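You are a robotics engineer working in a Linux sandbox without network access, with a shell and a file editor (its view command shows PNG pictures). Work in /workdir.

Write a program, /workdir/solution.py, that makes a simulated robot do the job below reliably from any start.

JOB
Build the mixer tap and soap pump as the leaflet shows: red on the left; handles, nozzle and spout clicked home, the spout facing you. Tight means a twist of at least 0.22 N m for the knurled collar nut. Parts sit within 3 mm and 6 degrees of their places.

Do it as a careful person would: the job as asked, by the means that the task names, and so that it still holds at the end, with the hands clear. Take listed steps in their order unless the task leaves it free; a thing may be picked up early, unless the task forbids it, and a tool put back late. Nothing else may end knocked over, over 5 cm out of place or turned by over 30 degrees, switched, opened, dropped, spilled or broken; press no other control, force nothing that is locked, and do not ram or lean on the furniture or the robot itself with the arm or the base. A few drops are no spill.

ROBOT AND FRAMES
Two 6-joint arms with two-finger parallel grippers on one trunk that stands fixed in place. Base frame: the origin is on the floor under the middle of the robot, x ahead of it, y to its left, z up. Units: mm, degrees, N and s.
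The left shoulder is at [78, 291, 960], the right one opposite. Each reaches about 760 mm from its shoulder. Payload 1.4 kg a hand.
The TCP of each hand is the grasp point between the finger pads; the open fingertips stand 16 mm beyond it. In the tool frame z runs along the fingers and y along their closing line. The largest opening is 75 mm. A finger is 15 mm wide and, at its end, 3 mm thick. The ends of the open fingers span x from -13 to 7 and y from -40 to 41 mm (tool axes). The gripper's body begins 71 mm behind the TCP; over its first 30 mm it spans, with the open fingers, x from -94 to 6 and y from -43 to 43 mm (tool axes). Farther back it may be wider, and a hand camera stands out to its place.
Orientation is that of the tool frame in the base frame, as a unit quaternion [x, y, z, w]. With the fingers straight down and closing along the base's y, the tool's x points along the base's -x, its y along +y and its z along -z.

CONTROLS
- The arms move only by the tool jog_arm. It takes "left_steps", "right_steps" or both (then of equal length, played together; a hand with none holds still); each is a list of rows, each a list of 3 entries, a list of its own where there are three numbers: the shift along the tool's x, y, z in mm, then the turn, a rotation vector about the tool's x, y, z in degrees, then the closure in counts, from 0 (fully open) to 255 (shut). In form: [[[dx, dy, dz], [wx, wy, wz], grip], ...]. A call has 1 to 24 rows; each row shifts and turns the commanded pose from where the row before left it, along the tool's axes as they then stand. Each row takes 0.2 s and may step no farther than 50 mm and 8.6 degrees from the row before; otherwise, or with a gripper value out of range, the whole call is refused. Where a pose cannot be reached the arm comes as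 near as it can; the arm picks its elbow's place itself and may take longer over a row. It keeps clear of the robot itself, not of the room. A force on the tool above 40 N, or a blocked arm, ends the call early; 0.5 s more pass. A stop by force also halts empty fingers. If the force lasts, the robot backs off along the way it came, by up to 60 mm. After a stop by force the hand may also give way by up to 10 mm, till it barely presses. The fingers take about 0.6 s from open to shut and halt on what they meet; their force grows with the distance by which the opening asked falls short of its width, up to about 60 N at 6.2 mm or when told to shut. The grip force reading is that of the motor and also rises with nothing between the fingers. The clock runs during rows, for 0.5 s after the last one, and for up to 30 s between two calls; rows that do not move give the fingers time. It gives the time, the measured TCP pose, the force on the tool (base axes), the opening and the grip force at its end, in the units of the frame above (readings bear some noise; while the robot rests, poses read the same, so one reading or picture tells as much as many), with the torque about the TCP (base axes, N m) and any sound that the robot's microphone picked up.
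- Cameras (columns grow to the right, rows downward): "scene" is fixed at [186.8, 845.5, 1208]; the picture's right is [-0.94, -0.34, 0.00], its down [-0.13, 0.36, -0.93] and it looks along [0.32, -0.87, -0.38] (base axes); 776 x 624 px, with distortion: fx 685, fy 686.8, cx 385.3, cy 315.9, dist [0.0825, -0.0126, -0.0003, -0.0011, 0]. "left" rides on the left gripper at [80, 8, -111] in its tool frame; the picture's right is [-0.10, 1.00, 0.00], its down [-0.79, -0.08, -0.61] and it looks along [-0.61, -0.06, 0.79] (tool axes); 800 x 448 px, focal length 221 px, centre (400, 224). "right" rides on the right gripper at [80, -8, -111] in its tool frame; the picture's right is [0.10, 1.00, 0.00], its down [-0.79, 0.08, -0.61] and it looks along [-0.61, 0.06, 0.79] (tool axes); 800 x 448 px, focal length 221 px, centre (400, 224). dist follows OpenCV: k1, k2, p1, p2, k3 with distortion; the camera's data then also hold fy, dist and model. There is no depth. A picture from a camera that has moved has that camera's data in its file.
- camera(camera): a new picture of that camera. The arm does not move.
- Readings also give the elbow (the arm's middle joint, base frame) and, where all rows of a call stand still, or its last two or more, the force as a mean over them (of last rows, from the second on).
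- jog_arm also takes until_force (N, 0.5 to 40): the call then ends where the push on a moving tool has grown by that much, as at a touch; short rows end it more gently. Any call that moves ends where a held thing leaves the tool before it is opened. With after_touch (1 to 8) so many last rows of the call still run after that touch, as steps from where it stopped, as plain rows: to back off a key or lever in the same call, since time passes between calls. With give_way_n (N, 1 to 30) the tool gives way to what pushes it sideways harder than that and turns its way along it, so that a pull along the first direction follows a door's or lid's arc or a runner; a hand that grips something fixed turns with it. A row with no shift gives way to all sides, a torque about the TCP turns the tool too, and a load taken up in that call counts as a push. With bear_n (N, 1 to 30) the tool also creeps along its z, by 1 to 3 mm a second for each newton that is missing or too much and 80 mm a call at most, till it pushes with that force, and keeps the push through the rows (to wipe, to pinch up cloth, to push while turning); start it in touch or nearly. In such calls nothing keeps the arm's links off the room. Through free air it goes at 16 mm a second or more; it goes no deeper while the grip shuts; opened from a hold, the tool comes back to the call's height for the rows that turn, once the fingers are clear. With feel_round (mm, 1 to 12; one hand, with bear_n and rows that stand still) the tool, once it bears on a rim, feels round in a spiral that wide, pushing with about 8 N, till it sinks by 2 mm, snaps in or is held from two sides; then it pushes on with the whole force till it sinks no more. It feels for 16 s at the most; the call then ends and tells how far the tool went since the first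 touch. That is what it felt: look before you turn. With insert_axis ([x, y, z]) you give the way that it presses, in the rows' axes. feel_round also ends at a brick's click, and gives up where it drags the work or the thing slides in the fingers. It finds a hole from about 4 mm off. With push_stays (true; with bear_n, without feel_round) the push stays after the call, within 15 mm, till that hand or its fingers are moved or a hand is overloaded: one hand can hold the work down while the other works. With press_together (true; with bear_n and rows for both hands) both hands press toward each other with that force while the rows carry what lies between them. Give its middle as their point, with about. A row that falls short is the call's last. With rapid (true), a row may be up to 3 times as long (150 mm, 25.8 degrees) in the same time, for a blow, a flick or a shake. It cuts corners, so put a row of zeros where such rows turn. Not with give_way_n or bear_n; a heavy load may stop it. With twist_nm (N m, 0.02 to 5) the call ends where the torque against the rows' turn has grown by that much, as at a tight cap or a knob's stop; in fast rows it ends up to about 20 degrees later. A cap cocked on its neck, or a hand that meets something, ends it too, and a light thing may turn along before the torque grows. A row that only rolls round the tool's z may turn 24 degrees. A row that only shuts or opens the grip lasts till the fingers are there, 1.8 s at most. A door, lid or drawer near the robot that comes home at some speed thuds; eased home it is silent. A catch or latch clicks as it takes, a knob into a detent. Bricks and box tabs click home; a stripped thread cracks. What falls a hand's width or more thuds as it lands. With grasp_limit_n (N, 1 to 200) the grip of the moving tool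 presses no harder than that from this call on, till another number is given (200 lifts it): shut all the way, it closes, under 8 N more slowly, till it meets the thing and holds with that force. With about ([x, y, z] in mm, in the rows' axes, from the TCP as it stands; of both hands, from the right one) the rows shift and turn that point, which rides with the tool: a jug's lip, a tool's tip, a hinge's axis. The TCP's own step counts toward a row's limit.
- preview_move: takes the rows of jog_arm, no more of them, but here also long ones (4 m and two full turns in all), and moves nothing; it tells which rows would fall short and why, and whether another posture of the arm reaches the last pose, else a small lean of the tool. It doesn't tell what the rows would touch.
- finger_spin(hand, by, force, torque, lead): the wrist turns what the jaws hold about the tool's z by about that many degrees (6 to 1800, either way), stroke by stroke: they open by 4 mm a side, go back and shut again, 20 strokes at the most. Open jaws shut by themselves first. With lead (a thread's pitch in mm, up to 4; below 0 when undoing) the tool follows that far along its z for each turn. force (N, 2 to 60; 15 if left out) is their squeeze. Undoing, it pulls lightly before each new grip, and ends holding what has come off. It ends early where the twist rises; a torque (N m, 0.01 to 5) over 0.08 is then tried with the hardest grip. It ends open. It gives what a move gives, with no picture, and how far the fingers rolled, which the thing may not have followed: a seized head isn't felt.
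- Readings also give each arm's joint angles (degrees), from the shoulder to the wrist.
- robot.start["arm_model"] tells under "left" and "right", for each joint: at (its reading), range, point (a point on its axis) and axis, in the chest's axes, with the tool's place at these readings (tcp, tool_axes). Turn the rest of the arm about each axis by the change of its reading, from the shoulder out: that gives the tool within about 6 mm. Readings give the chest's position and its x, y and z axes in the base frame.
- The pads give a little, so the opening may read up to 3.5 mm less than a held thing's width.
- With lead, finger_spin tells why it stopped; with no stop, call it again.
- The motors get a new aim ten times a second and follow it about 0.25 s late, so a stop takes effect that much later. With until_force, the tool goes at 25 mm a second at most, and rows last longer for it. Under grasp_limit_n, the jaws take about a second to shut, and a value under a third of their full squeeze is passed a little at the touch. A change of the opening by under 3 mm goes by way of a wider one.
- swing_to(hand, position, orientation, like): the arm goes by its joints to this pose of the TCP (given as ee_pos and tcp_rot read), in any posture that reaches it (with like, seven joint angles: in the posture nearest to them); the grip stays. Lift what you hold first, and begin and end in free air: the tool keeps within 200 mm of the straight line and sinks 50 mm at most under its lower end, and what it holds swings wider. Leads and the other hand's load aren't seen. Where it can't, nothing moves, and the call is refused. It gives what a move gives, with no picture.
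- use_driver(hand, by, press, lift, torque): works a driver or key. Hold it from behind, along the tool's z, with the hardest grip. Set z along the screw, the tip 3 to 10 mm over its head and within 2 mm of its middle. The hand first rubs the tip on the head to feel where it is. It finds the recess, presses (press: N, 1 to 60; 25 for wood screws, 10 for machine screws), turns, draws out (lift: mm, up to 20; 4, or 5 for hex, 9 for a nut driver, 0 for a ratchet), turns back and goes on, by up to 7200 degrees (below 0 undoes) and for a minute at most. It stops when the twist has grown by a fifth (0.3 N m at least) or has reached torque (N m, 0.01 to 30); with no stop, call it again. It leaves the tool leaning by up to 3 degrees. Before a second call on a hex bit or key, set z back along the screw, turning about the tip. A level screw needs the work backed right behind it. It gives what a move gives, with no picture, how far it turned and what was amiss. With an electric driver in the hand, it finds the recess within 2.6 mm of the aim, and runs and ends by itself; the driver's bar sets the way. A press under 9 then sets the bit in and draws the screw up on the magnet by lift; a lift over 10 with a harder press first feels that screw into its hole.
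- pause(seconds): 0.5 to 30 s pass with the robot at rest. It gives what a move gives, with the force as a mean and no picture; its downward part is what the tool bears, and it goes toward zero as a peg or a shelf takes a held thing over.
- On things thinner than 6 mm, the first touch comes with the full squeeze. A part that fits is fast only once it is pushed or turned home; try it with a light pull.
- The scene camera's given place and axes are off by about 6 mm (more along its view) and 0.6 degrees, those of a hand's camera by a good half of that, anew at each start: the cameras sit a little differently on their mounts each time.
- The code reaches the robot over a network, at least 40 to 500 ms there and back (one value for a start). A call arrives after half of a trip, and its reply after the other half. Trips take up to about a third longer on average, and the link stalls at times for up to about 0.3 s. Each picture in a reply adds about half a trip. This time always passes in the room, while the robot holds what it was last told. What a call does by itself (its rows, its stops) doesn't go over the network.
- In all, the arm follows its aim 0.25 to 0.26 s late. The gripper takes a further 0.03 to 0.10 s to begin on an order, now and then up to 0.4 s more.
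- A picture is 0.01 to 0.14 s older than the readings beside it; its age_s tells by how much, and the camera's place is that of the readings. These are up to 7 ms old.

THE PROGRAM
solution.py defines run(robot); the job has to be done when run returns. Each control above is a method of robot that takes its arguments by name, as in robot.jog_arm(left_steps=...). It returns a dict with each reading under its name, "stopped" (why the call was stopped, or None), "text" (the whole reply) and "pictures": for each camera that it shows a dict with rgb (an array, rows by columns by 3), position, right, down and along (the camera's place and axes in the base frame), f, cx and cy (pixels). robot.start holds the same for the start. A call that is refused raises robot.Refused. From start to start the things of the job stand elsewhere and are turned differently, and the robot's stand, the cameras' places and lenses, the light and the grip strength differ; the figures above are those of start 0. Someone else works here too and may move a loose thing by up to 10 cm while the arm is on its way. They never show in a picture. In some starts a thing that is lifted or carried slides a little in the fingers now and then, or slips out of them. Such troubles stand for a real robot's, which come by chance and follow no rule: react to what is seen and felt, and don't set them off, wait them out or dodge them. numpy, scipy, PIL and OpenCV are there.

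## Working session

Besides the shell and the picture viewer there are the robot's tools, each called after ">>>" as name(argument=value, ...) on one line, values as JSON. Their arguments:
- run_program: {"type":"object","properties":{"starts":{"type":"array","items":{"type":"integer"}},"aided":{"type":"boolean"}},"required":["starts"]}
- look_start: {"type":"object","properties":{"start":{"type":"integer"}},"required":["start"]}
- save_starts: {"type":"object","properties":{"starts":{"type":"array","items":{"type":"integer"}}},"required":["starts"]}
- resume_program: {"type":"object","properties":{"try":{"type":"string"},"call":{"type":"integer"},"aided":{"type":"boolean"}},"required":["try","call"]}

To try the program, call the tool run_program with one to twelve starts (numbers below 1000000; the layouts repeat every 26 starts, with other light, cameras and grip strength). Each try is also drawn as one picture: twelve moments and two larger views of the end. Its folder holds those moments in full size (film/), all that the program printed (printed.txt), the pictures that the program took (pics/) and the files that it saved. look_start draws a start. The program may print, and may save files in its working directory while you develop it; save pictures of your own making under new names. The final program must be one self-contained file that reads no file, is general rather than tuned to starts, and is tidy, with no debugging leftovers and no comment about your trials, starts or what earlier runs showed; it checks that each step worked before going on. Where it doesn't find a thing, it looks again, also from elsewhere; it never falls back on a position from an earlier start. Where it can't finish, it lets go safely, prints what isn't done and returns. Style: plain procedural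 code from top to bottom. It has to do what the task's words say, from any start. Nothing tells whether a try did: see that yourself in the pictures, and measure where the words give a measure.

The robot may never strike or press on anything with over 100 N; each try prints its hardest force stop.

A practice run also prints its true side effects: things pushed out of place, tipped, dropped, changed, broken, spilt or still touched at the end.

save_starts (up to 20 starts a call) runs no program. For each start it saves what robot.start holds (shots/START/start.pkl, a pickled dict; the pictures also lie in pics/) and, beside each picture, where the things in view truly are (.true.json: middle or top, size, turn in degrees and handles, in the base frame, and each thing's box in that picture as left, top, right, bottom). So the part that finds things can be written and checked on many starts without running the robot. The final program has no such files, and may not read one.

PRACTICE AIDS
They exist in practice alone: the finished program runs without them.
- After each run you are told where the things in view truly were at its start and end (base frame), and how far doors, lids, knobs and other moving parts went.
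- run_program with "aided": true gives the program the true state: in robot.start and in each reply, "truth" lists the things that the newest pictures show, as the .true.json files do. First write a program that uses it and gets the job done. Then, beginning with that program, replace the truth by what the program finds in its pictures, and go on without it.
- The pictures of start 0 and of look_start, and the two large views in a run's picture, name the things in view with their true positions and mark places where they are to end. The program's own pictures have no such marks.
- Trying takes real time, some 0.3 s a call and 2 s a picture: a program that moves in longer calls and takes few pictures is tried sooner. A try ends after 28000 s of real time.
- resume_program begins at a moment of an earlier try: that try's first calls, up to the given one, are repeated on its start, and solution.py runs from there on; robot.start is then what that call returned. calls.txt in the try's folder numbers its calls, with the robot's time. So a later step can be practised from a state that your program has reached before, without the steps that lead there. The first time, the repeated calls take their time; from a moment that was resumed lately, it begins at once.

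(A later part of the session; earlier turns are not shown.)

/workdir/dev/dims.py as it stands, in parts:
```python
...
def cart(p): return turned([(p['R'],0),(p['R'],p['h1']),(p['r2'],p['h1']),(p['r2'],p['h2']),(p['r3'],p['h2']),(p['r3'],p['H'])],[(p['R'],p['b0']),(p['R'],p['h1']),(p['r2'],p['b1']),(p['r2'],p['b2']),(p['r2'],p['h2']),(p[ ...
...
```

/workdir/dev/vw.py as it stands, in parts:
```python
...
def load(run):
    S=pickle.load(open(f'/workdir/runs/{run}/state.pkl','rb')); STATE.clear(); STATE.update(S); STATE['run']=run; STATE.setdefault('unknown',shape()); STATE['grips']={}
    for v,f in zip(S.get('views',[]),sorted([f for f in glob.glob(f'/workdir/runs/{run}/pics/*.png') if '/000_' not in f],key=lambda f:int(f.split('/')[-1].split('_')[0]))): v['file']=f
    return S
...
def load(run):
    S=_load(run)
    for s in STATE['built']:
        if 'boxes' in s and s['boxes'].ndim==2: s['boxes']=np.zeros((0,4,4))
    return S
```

```bash
cd /workdir; grep -oE "STATE\[?\.?(get\(|setdefault\()?'[a-z_]+'" solution.py | sort | uniq -c; grep -nE "'calls?'|'fits'|'views'|'log'" solution.py; cmp solution.py dev/final_033.py && echo same
```

```text
      8 STATE['built'
      4 STATE['chance'
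      3 STATE['grips'
      6 STATE['hint'
      4 STATE['identified'
     13 STATE['loose'
     18 STATE['reply'
      2 STATE['robot'
      2 STATE['shaken'
      5 STATE['sounds'
      4 STATE['unknown'
same
```

>>> run_program(starts=[78,79,80,81,82,84,85,87,88,89], aided=false)

```text
start 78: the program ran to its end; ended at 1647 s after 893 calls; force stops 0; side effects: none; picture: runs/033_start78/film.png
truly, at the start (base frame, mm): red tap cartridge middle [468.0, 380.0, 755.0], turned -70.0 degrees; valve shroud middle [600.0, 255.0, 742.0], turned -60.0 degrees; blue tap cartridge middle [424.0, 201.0, 755.0], turned -74.0 degrees; valve shroud middle [519.0, 246.0, 742.0], turned -111.0 degrees; spout bush middle [395.0, -346.0, 747.0], turned -61.0 degrees; spout trim ring middle [410.0, -409.0, 736.0], turned -80.0 degrees; soap pump flange middle [370.0, -275.0, 760.0], turned -90.0 degrees; soap pump middle [440.0, -275.0, 778.0], turned -90.0 degrees; knurled collar nut middle [408.0, 322.0, 737.0], turned -112.0 degrees; red cross handle middle [708.0, 268.0, 744.0], turned -38.0 degrees; knurled collar nut middle [392.0, 103.0, 737.0], turned -87.0 degrees; swivel spout middle [559.0, -313.0, 842.0], turned 50.0 degrees; soap nozzle middle [489.0, -408.0, 742.0], turned 82.0 degrees
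truly, at the end (base frame, mm): valve shroud middle [541.0, 89.0, 857.0], turned -69.0 degrees; valve shroud middle [540.0, -61.0, 857.0], turned -143.0 degrees; spout trim ring middle [540.0, 14.0, 863.0], turned -30.0 degrees; soap pump flange middle [541.0, -156.0, 795.0], turned -81.0 degrees; soap pump middle [542.0, -155.0, 805.0], turned -81.0 degrees; red cross handle middle [540.0, 90.0, 885.0], turned 1.0 degrees; blue cross handle middle [541.0, -60.0, 885.0], turned -90.0 degrees; swivel spout middle [486.0, 15.0, 937.0], turned -90.0 degrees; soap nozzle middle [520.0, -155.0, 846.0], turned -92.0 degrees; concrete sample middle [380.0, -575.0, 738.0], turned -87.0 degrees; oak sample middle [490.0, -575.0, 738.0], turned -94.0 degrees
truly, parts that move: brown mailer left inner wall turns from 90 (shut) to 0 (open) degrees: 0 at the start, 0 to 0 on the way, 0 at the end
A collar nut is tight at 0.58 N m.
A collar nut is tight at 0.51 N m.
Starting the step over: the right arm was stopped on its way.
The mixer tap and the soap pump are built.

start 79: the program ran to its end; ended at 1703 s after 872 calls; force stops 0; side effects: none; picture: runs/033_start79/film.png
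truly, at the start (base frame, mm): red tap cartridge middle [349.0, 291.0, 755.0], turned -107.0 degrees; valve shroud middle [487.0, 321.0, 742.0], turned -93.0 degrees; blue tap cartridge middle [366.0, 188.0, 755.0], turned -111.0 degrees; valve shroud middle [467.0, 206.0, 742.0], turned -58.0 degrees; spout bush middle [342.0, -366.0, 747.0], turned -103.0 degrees; spout trim ring middle [429.0, -385.0, 736.0], turned -67.0 degrees; soap pump flange middle [370.0, -275.0, 760.0], turned -90.0 degrees; soap pump middle [440.0, -275.0, 778.0], turned -90.0 degrees; knurled collar nut middle [417.0, 296.0, 737.0], turned -95.0 degrees; red cross handle middle [683.0, 277.0, 744.0], turned -77.0 degrees; knurled collar nut middle [412.0, 107.0, 737.0], turned -69.0 degrees; swivel spout middle [559.0, -313.0, 842.0], turned 50.0 degrees; soap nozzle middle [568.0, -437.0, 742.0], turned 107.0 degrees
truly, at the end (base frame, mm): valve shroud middle [540.0, 89.0, 857.0], turned -123.0 degrees; valve shroud middle [540.0, -60.0, 857.0], turned -79.0 degrees; spout trim ring middle [541.0, 14.0, 863.0], turned -16.0 degrees; soap pump flange middle [541.0, -155.0, 795.0], turned -80.0 degrees; soap pump middle [542.0, -155.0, 805.0], turned -80.0 degrees; red cross handle middle [541.0, 90.0, 885.0], turned -91.0 degrees; blue cross handle middle [541.0, -60.0, 885.0], turned -90.0 degrees; swivel spout middle [486.0, 14.0, 937.0], turned -89.0 degrees; soap nozzle middle [520.0, -154.0, 846.0], turned -92.0 degrees; concrete sample middle [380.0, -575.0, 738.0], turned -87.0 degrees; oak sample middle [490.0, -575.0, 738.0], turned -94.0 degrees; brown mailer left inner wall middle [465.0, -701.0, 731.0], turned to 0.0 degrees (shut 90.0, open 0.0)
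truly, parts that move: brown mailer left inner wall turns from 90 (shut) to 0 (open) degrees: 0 at the start, 0 to 0 on the way, 0 at the end
Starting the step over: the fingers missed the cartridge.
A collar nut is tight at 0.53 N m.
A collar nut is tight at 0.57 N m.
The mixer tap and the soap pump are built.

start 80: the program ran to its end; ended at 2182 s after 953 calls; force stops 1, the hardest at 40 N; side effects: none; picture: runs/033_start80/film.png
truly, at the start (base frame, mm): red tap cartridge middle [323.0, 335.0, 755.0], turned -100.0 degrees; valve shroud middle [476.0, 306.0, 742.0], turned -81.0 degrees; blue tap cartridge middle [326.0, 124.0, 755.0], turned -108.0 degrees; valve shroud middle [397.0, 96.0, 742.0], turned -117.0 degrees; spout bush middle [336.0, -360.0, 747.0], turned -112.0 degrees; spout trim ring middle [410.0, -395.0, 736.0], turned -81.0 degrees; soap pump flange middle [370.0, -275.0, 760.0], turned -90.0 degrees; soap pump middle [440.0, -275.0, 778.0], turned -90.0 degrees; knurled collar nut middle [405.0, 327.0, 737.0], turned -94.0 degrees; red cross handle middle [599.0, 306.0, 744.0], turned -78.0 degrees; knurled collar nut middle [412.0, 230.0, 737.0], turned -108.0 degrees; blue cross handle middle [641.0, 104.0, 744.0], turned -33.0 degrees; swivel spout middle [559.0, -313.0, 842.0], turned 50.0 degrees; soap nozzle middle [513.0, -394.0, 742.0], turned 80.0 degrees
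truly, at the end (base frame, mm): valve shroud middle [541.0, -60.0, 857.0], turned -94.0 degrees; valve shroud middle [541.0, 89.0, 857.0], turned -97.0 degrees; spout trim ring middle [540.0, 14.0, 863.0], turned -32.0 degrees; soap pump flange middle [541.0, -155.0, 795.0], turned -81.0 degrees; soap pump middle [541.0, -154.0, 805.0], turned -81.0 degrees; red cross handle middle [541.0, 89.0, 885.0], turned -90.0 degrees; blue cross handle middle [541.0, -60.0, 885.0], turned -90.0 degrees; swivel spout middle [486.0, 15.0, 937.0], turned -90.0 degrees; soap nozzle middle [520.0, -155.0, 845.0], turned -89.0 degrees; concrete sample middle [380.0, -575.0, 738.0], turned -87.0 degrees; oak sample middle [490.0, -575.0, 738.0], turned -94.0 degrees
Starting the step over: the handle was not where it had been.
Starting the step over: the handle was not where it had been.
A collar nut is tight at 0.51 N m.
A collar nut is tight at 0.54 N m.
Starting the step over: the left arm was stopped on its way.
The mixer tap and the soap pump are built.

start 81: the program ran to its end; ended at 1676 s after 912 calls; force stops 0; side effects: none; picture: runs/033_start81/film.png
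truly, at the start (base frame, mm): red tap cartridge middle [344.0, 313.0, 755.0], turned -74.0 degrees; valve shroud middle [523.0, 310.0, 742.0], turned -95.0 degrees; blue tap cartridge middle [386.0, 145.0, 755.0], turned -93.0 degrees; valve shroud middle [489.0, 192.0, 742.0], turned -83.0 degrees; spout bush middle [367.0, -376.0, 747.0], turned -72.0 degrees; spout trim ring middle [438.0, -380.0, 736.0], turned -95.0 degrees; soap pump flange middle [370.0, -275.0, 760.0], turned -90.0 degrees; soap pump middle [440.0, -275.0, 778.0], turned -90.0 degrees; knurled collar nut middle [411.0, 340.0, 737.0], turned -77.0 degrees; red cross handle middle [633.0, 315.0, 744.0], turned -63.0 degrees; knurled collar nut middle [416.0, 211.0, 737.0], turned -106.0 degrees; blue cross handle middle [581.0, 199.0, 744.0], turned -49.0 degrees; swivel spout middle [559.0, -313.0, 842.0], turned 50.0 degrees; soap nozzle middle [585.0, -425.0, 742.0], turned 67.0 degrees
truly, at the end (base frame, mm): valve shroud middle [541.0, 89.0, 857.0], turned -116.0 degrees; valve shroud middle [541.0, -61.0, 857.0], turned -93.0 degrees; spout trim ring middle [540.0, 14.0, 863.0], turned -43.0 degrees; soap pump flange middle [541.0, -156.0, 795.0], turned -80.0 degrees; soap pump middle [542.0, -155.0, 805.0], turned -80.0 degrees; red cross handle middle [540.0, 90.0, 885.0], turned -90.0 degrees; blue cross handle middle [541.0, -60.0, 885.0], turned 0.0 degrees; swivel spout middle [486.0, 13.0, 937.0], turned -88.0 degrees; soap nozzle middle [520.0, -155.0, 845.0], turned -90.0 degrees; concrete sample middle [380.0, -575.0, 738.0], turned -87.0 degrees; oak sample middle [490.0, -575.0, 738.0], turned -94.0 degrees
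A collar nut is tight at 0.51 N m.
A collar nut is tight at 0.57 N m.
Starting the step over: the handle was not where it had been.
The mixer tap and the soap pump are built.

start 82: the program ran to its end; ended at 1541 s after 873 calls; force stops 0; side effects: none; picture: runs/033_start82/film.png
truly, at the start (base frame, mm): red tap cartridge middle [343.0, 328.0, 755.0], turned -54.0 degrees; valve shroud middle [501.0, 299.0, 742.0], turned -81.0 degrees; blue tap cartridge middle [399.0, 247.0, 755.0], turned -82.0 degrees; valve shroud middle [463.0, 197.0, 742.0], turned -73.0 degrees; spout bush middle [361.0, -362.0, 747.0], turned -87.0 degrees; spout trim ring middle [434.0, -391.0, 736.0], turned -87.0 degrees; soap pump flange middle [370.0, -275.0, 760.0], turned -90.0 degrees; soap pump middle [440.0, -275.0, 778.0], turned -90.0 degrees; knurled collar nut middle [399.0, 322.0, 737.0], turned -91.0 degrees; red cross handle middle [687.0, 318.0, 744.0], turned -75.0 degrees; knurled collar nut middle [417.0, 115.0, 737.0], turned -91.0 degrees; swivel spout middle [559.0, -313.0, 842.0], turned 50.0 degrees; soap nozzle middle [551.0, -418.0, 742.0], turned 84.0 degrees
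truly, at the end (base frame, mm): valve shroud middle [541.0, 89.0, 857.0], turned -111.0 degrees; valve shroud middle [541.0, -61.0, 857.0], turned -93.0 degrees; spout trim ring middle [539.0, 15.0, 863.0], turned -37.0 degrees; soap pump flange middle [541.0, -155.0, 795.0], turned -80.0 degrees; soap pump middle [541.0, -155.0, 805.0], turned -80.0 degrees; red cross handle middle [541.0, 89.0, 885.0], turned -90.0 degrees; blue cross handle middle [541.0, -60.0, 885.0], turned 0.0 degrees; swivel spout middle [486.0, 12.0, 937.0], turned -87.0 degrees; soap nozzle middle [520.0, -155.0, 845.0], turned -90.0 degrees; concrete sample middle [380.0, -575.0, 738.0], turned -87.0 degrees; oak sample middle [490.0, -575.0, 738.0], turned -94.0 degrees
truly, parts that move: brown mailer left inner wall turns from 90 (shut) to 0 (open) degrees: 0 at the start, 0 to 0 on the way, 0 at the end
A collar nut is tight at 0.62 N m.
A collar nut is tight at 0.54 N m.
The mixer tap and the soap pump are built.

start 84: the program ran to its end; ended at 1676 s after 811 calls; force stops 0; side effects: none; picture: runs/033_start84/film.png
truly, at the start (base frame, mm): red tap cartridge middle [422.0, 376.0, 755.0], turned -120.0 degrees; valve shroud middle [500.0, 307.0, 742.0], turned -113.0 degrees; blue tap cartridge middle [432.0, 197.0, 755.0], turned -96.0 degrees; valve shroud middle [520.0, 208.0, 742.0], turned -85.0 degrees; spout bush middle [353.0, -418.0, 747.0], turned -57.0 degrees; spout trim ring middle [427.0, -383.0, 736.0], turned -87.0 degrees; soap pump flange middle [370.0, -275.0, 760.0], turned -90.0 degrees; soap pump middle [440.0, -275.0, 778.0], turned -90.0 degrees; knurled collar nut middle [405.0, 283.0, 737.0], turned -67.0 degrees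; red cross handle middle [658.0, 335.0, 744.0], turned -72.0 degrees; knurled collar nut middle [410.0, 87.0, 737.0], turned -95.0 degrees; blue cross handle middle [616.0, 227.0, 744.0], turned -55.0 degrees; swivel spout middle [559.0, -313.0, 842.0], turned 50.0 degrees; soap nozzle middle [602.0, -430.0, 742.0], turned 68.0 degrees
truly, at the end (base frame, mm): valve shroud middle [541.0, 90.0, 857.0], turned -133.0 degrees; valve shroud middle [541.0, -61.0, 857.0], turned -115.0 degrees; spout trim ring middle [540.0, 14.0, 863.0], turned -33.0 degrees; soap pump flange middle [541.0, -155.0, 795.0], turned -81.0 degrees; soap pump middle [542.0, -155.0, 805.0], turned -81.0 degrees; red cross handle middle [540.0, 89.0, 885.0], turned -90.0 degrees; blue cross handle middle [541.0, -60.0, 885.0], turned -90.0 degrees; swivel spout middle [486.0, 13.0, 937.0], turned -88.0 degrees; soap nozzle middle [520.0, -155.0, 845.0], turned -90.0 degrees; concrete sample middle [380.0, -575.0, 738.0], turned -87.0 degrees; oak sample middle [490.0, -575.0, 738.0], turned -94.0 degrees; brown mailer left inner wall middle [465.0, -701.0, 731.0], turned to 0.0 degrees (shut 90.0, open 0.0)
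truly, parts that move: brown mailer left inner wall turns from 90 (shut) to 0 (open) degrees: 0 at the start, 0 to 0 on the way, 0 at the end
A collar nut is tight at 0.65 N m.
A collar nut is tight at 0.50 N m.
The mixer tap and the soap pump are built.

start 85: the program ran to its end; ended at 1590 s after 848 calls; force stops 0; side effects: none; picture: runs/033_start85/film.png
truly, at the start (base frame, mm): red tap cartridge middle [396.0, 209.0, 755.0], turned -108.0 degrees; valve shroud middle [571.0, 337.0, 742.0], turned -64.0 degrees; blue tap cartridge middle [340.0, 134.0, 755.0], turned -61.0 degrees; valve shroud middle [490.0, 176.0, 742.0], turned -91.0 degrees; spout bush middle [410.0, -358.0, 747.0], turned -63.0 degrees; spout trim ring middle [428.0, -425.0, 736.0], turned -74.0 degrees; soap pump flange middle [370.0, -275.0, 760.0], turned -90.0 degrees; soap pump middle [440.0, -275.0, 778.0], turned -90.0 degrees; knurled collar nut middle [426.0, 281.0, 737.0], turned -103.0 degrees; red cross handle middle [676.0, 327.0, 744.0], turned -37.0 degrees; knurled collar nut middle [410.0, 143.0, 737.0], turned -82.0 degrees; blue cross handle middle [588.0, 212.0, 744.0], turned -39.0 degrees; swivel spout middle [559.0, -313.0, 842.0], turned 50.0 degrees; soap nozzle middle [588.0, -408.0, 742.0], turned 65.0 degrees
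truly, at the end (base frame, mm): valve shroud middle [541.0, 90.0, 857.0], turned -94.0 degrees; valve shroud middle [541.0, -61.0, 857.0], turned -82.0 degrees; spout trim ring middle [540.0, 14.0, 863.0], turned -22.0 degrees; soap pump flange middle [541.0, -155.0, 795.0], turned -81.0 degrees; soap pump middle [541.0, -155.0, 805.0], turned -70.0 degrees; red cross handle middle [541.0, 89.0, 885.0], turned 0.0 degrees; blue cross handle middle [541.0, -60.0, 885.0], turned -90.0 degrees; swivel spout middle [486.0, 14.0, 937.0], turned -89.0 degrees; soap nozzle middle [520.0, -155.0, 845.0], turned -91.0 degrees; concrete sample middle [380.0, -575.0, 738.0], turned -87.0 degrees; oak sample middle [490.0, -575.0, 738.0], turned -94.0 degrees
A collar nut is tight at 0.53 N m.
A collar nut is tight at 0.53 N m.
The mixer tap and the soap pump are built.

start 87: the program ran to its end; ended at 1749 s after 855 calls; force stops 0; side effects: none; picture: runs/033_start87/film.png
truly, at the start (base frame, mm): red tap cartridge middle [369.0, 316.0, 755.0], turned -70.0 degrees; valve shroud middle [480.0, 281.0, 742.0], turned -84.0 degrees; blue tap cartridge middle [376.0, 142.0, 755.0], turned -121.0 degrees; valve shroud middle [543.0, 191.0, 742.0], turned -114.0 degrees; spout bush middle [339.0, -330.0, 747.0], turned -102.0 degrees; spout trim ring middle [411.0, -402.0, 736.0], turned -75.0 degrees; soap pump flange middle [370.0, -275.0, 760.0], turned -90.0 degrees; soap pump middle [440.0, -275.0, 778.0], turned -90.0 degrees; knurled collar nut middle [424.0, 354.0, 737.0], turned -84.0 degrees; red cross handle middle [572.0, 305.0, 744.0], turned -80.0 degrees; knurled collar nut middle [410.0, 212.0, 737.0], turned -91.0 degrees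; blue cross handle middle [644.0, 205.0, 744.0], turned -41.0 degrees; swivel spout middle [559.0, -313.0, 842.0], turned 50.0 degrees; soap nozzle middle [516.0, -413.0, 742.0], turned 72.0 degrees
truly, at the end (base frame, mm): valve shroud middle [541.0, 89.0, 857.0], turned -105.0 degrees; valve shroud middle [541.0, -60.0, 857.0], turned -124.0 degrees; spout trim ring middle [541.0, 14.0, 863.0], turned -23.0 degrees; soap pump flange middle [541.0, -155.0, 795.0], turned -79.0 degrees; soap pump middle [542.0, -155.0, 805.0], turned -79.0 degrees; red cross handle middle [541.0, 90.0, 885.0], turned -90.0 degrees; blue cross handle middle [541.0, -60.0, 885.0], turned 0.0 degrees; swivel spout middle [486.0, 15.0, 937.0], turned -90.0 degrees; soap nozzle middle [520.0, -155.0, 845.0], turned -89.0 degrees; concrete sample middle [380.0, -575.0, 738.0], turned -87.0 degrees
A collar nut is tight at 0.54 N m.
A collar nut is tight at 0.55 N m.
The mixer tap and the soap pump are built.

start 88: the program ran to its end; ended at 1737 s after 827 calls; force stops 0; side effects: none; picture: runs/033_start88/film.png
truly, at the start (base frame, mm): red tap cartridge middle [359.0, 356.0, 755.0], turned -82.0 degrees; valve shroud middle [358.0, 167.0, 742.0], turned -62.0 degrees; blue tap cartridge middle [406.0, 93.0, 755.0], turned -98.0 degrees; valve shroud middle [504.0, 210.0, 742.0], turned -117.0 degrees; spout bush middle [462.0, -376.0, 747.0], turned -95.0 degrees; spout trim ring middle [407.0, -399.0, 736.0], turned -89.0 degrees; soap pump flange middle [370.0, -275.0, 760.0], turned -90.0 degrees; soap pump middle [440.0, -275.0, 778.0], turned -90.0 degrees; knurled collar nut middle [427.0, 342.0, 737.0], turned -78.0 degrees;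 red cross handle middle [575.0, 314.0, 744.0], turned -75.0 degrees; knurled collar nut middle [340.0, 90.0, 737.0], turned -113.0 degrees; blue cross handle middle [613.0, 206.0, 744.0], turned -19.0 degrees; swivel spout middle [559.0, -313.0, 842.0], turned 50.0 degrees; soap nozzle middle [591.0, -420.0, 742.0], turned 50.0 degrees
truly, at the end (base frame, mm): valve shroud middle [541.0, -60.0, 857.0], turned -92.0 degrees; valve shroud middle [541.0, 90.0, 857.0], turned -127.0 degrees; spout trim ring middle [540.0, 14.0, 863.0], turned -38.0 degrees; soap pump flange middle [541.0, -155.0, 795.0], turned -81.0 degrees; soap pump middle [541.0, -155.0, 805.0], turned -70.0 degrees; red cross handle middle [541.0, 90.0, 885.0], turned -90.0 degrees; blue cross handle middle [541.0, -60.0, 885.0], turned -90.0 degrees; swivel spout middle [486.0, 16.0, 937.0], turned -91.0 degrees; soap nozzle middle [520.0, -154.0, 846.0], turned -91.0 degrees; concrete sample middle [380.0, -575.0, 738.0], turned -87.0 degrees; oak sample middle [490.0, -575.0, 738.0], turned -94.0 degrees
A collar nut is tight at 0.60 N m.
A collar nut is tight at 0.53 N m.
The mixer tap and the soap pump are built.

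start 89: the program ran to its end; ended at 1938 s after 848 calls; force stops 1, the hardest at 40 N; side effects: none; picture: runs/033_start89/film.png
truly, at the start (base frame, mm): red tap cartridge middle [417.0, 112.0, 755.0], turned -66.0 degrees; valve shroud middle [531.0, 230.0, 742.0], turned -78.0 degrees; blue tap cartridge middle [380.0, 172.0, 755.0], turned -123.0 degrees; valve shroud middle [514.0, 77.0, 742.0], turned -63.0 degrees; spout bush middle [354.0, -497.0, 747.0], turned -100.0 degrees; spout trim ring middle [419.0, -472.0, 736.0], turned -89.0 degrees; soap pump flange middle [370.0, -375.0, 760.0], turned -90.0 degrees; soap pump middle [440.0, -375.0, 778.0], turned -90.0 degrees; knurled collar nut middle [417.0, 238.0, 737.0], turned -91.0 degrees; red cross handle middle [645.0, 228.0, 744.0], turned -48.0 degrees; knurled collar nut middle [403.0, 13.0, 737.0], turned -103.0 degrees; blue cross handle middle [634.0, 95.0, 744.0], turned -43.0 degrees; swivel spout middle [559.0, -413.0, 842.0], turned 50.0 degrees; soap nozzle middle [530.0, -508.0, 742.0], turned 96.0 degrees
truly, at the end (base frame, mm): valve shroud middle [541.0, -11.0, 857.0], turned -99.0 degrees; valve shroud middle [540.0, -161.0, 857.0], turned -53.0 degrees; spout trim ring middle [540.0, -85.0, 863.0], turned -42.0 degrees; soap pump flange middle [540.0, -256.0, 795.0], turned -69.0 degrees; soap pump middle [541.0, -255.0, 805.0], turned -70.0 degrees; red cross handle middle [541.0, -10.0, 885.0], turned 0.0 degrees; blue cross handle middle [541.0, -160.0, 885.0], turned -89.0 degrees; swivel spout middle [486.0, -86.0, 937.0], turned -89.0 degrees; soap nozzle middle [519.0, -255.0, 845.0], turned -92.0 degrees; concrete sample middle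 [380.0, -675.0, 738.0], turned -87.0 degrees
Starting the step over: the fingers missed the cartridge.
A collar nut is tight at 0.51 N m.
A collar nut is tight at 0.52 N m.
The mixer tap and the soap pump are built.
```

```bash
cd /workdir; cmp solution.py dev/final_033.py && echo "solution.py = tested build"; cd runs; for d in 033_*; do cmp -s $d/solution.py ../solution.py || echo "$d differs"; done; ls 033_start80 033_start80/film; cat 033_start80/printed.txt; head -5 033_start80/calls.txt; for s in 78 80 89; do echo == $s; grep -vE "s (jog_arm|camera)$" 033_start$s/calls.txt | cut -c1-200 | head -20; done
```

```text
solution.py = tested build
033_start80:
calls.txt
film
film.png
pics
printed.txt
solution.py

033_start80/film:
00_0s.png
01_57s.png
02_114s.png
03_199s.png
04_342s.png
05_533s.png
06_737s.png
07_1017s.png
08_1257s.png
09_1553s.png
10_1813s.png
11_2182s.png
Starting the step over: the handle was not where it had been.
Starting the step over: the handle was not where it had been.
A collar nut is tight at 0.51 N m.
A collar nut is tight at 0.54 N m.
Starting the step over: the left arm was stopped on its way.
The mixer tap and the soap pump are built.
1 2.6 s jog_arm
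2 5.5 s jog_arm
3 8.8 s jog_arm
4 9.3 s camera
5 12.3 s jog_arm
== 78
== 80
== 89
```

View /workdir/runs/033_start80/film.png

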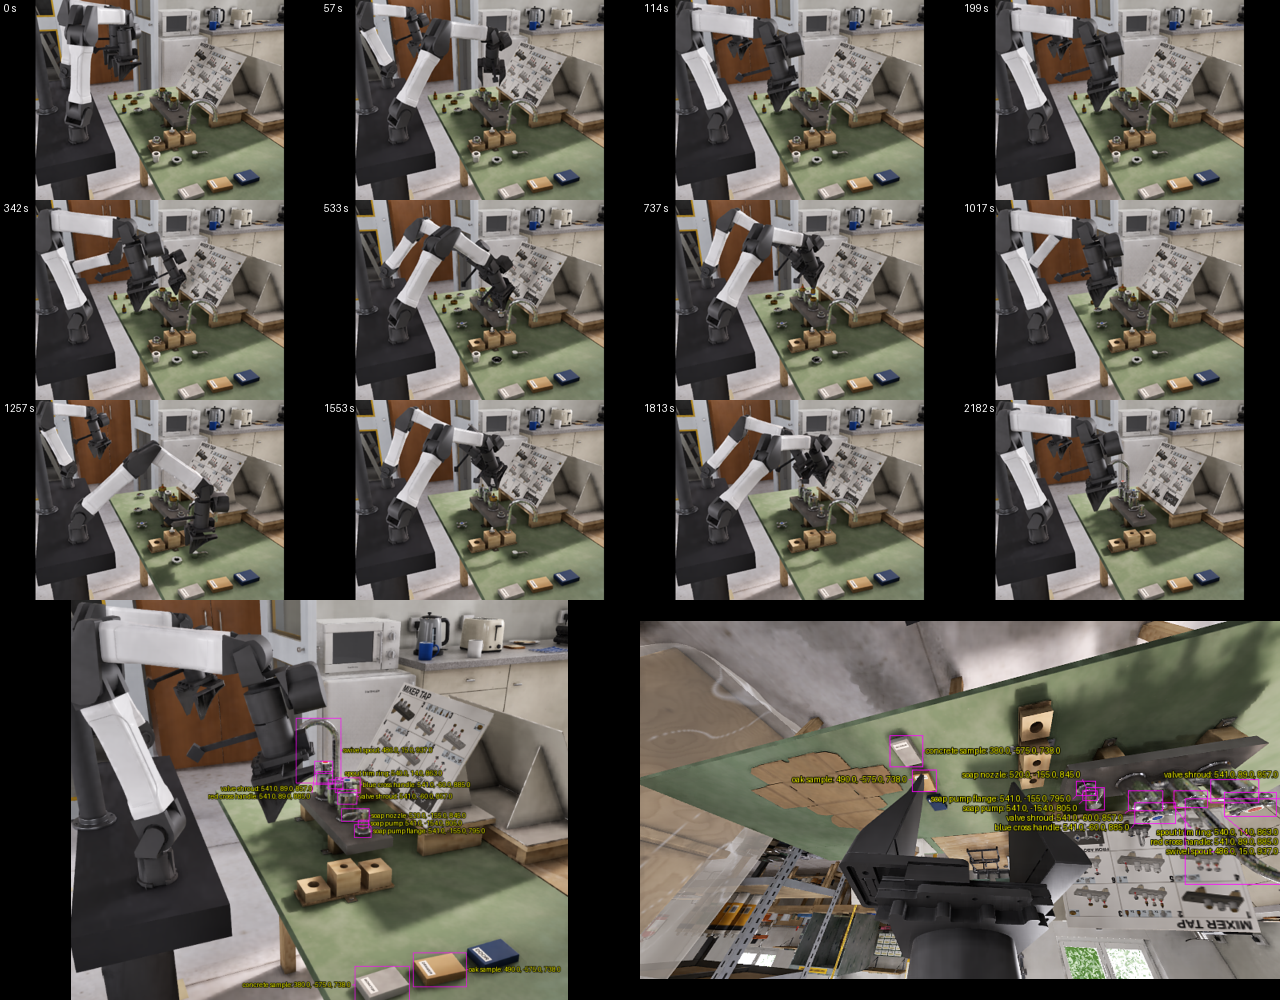

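```bash
cd /workdir/runs; export OMP_NUM_THREADS=1; timeout 150 python3 - <<'E'
import glob,json,cv2,numpy as np
tiles=[]
for d in sorted(glob.glob('033_*')):
    fs=sorted([f for f in glob.glob(d+'/pics/*.png') if '/000_' not in f],key=lambda f:int(f.split('/')[-1].split('_')[0]))
    dy=-100 if d.endswith('89') else 0
    P=np.array([[541,90+dy,864],[541,-60+dy,864]],float); best=(-1,None,None)
    for f in fs[int(.15*len(fs)):int(.55*len(fs))]:
        j=json.load(open(f[:-4]+'.json')); c=np.array(j['position']); q=(P-c)@np.array([j['right'],j['down'],j['along']]).T
        uv=q[:,:2]/q[:,2:]*221+[400,224]
        if (q[:,2]<40).any() or (uv<25).any() or (uv>[775,423]).any(): continue
        im=cv2.imread(f); b,g,r=np.log(im.astype(np.float32)+10).transpose(2,0,1)
        m=((r-g>.7)&(r-b>.5)&(im[...,2]>70))|((b-g>.35)&(b-r>.7)&(im[...,0]>60))
        s=min(m[int(v)-22:int(v)+22,int(u)-22:int(u)+22].sum() for u,v in uv)
        if s>best[0]: best=(s,f,uv)
    s,f,uv=best; im=cv2.imread(f); row=[]
    for name,(u,v) in zip(('left','right'),uv):
        t=cv2.resize(cv2.getRectSubPix(im,(90,90),(float(u),float(v))),(190,190),interpolation=cv2.INTER_CUBIC)
        cv2.putText(t,d[-2:]+' '+name,(4,16),0,.55,(0,255,255),2); row.append(t)
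    tiles.append(np.hstack(row+[np.zeros((190,10,3),np.uint8)])); print(d,f,s)
cv2.imwrite('/tmp/cart.png',np.vstack([np.hstack(tiles[:5]),np.hstack(tiles[5:])]))
E
```

```text
033_start78 033_start78/pics/332_right.png 131
033_start79 033_start79/pics/260_left.png 252
033_start80 033_start80/pics/365_left.png 147
033_start81 033_start81/pics/257_left.png 153
033_start82 033_start82/pics/429_left.png 114
033_start84 033_start84/pics/238_left.png 183
033_start85 033_start85/pics/270_right.png 130
033_start87 033_start87/pics/519_right.png 81
033_start88 033_start88/pics/235_left.png 223
033_start89 033_start89/pics/270_left.png 156
```

View /tmp/cart.png

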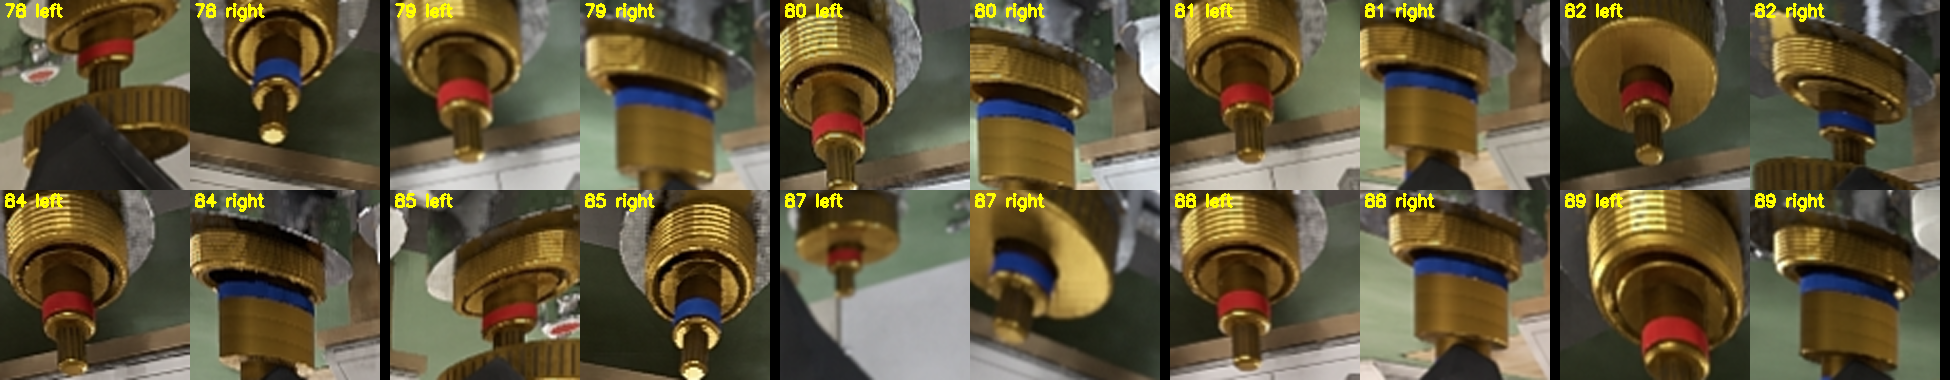

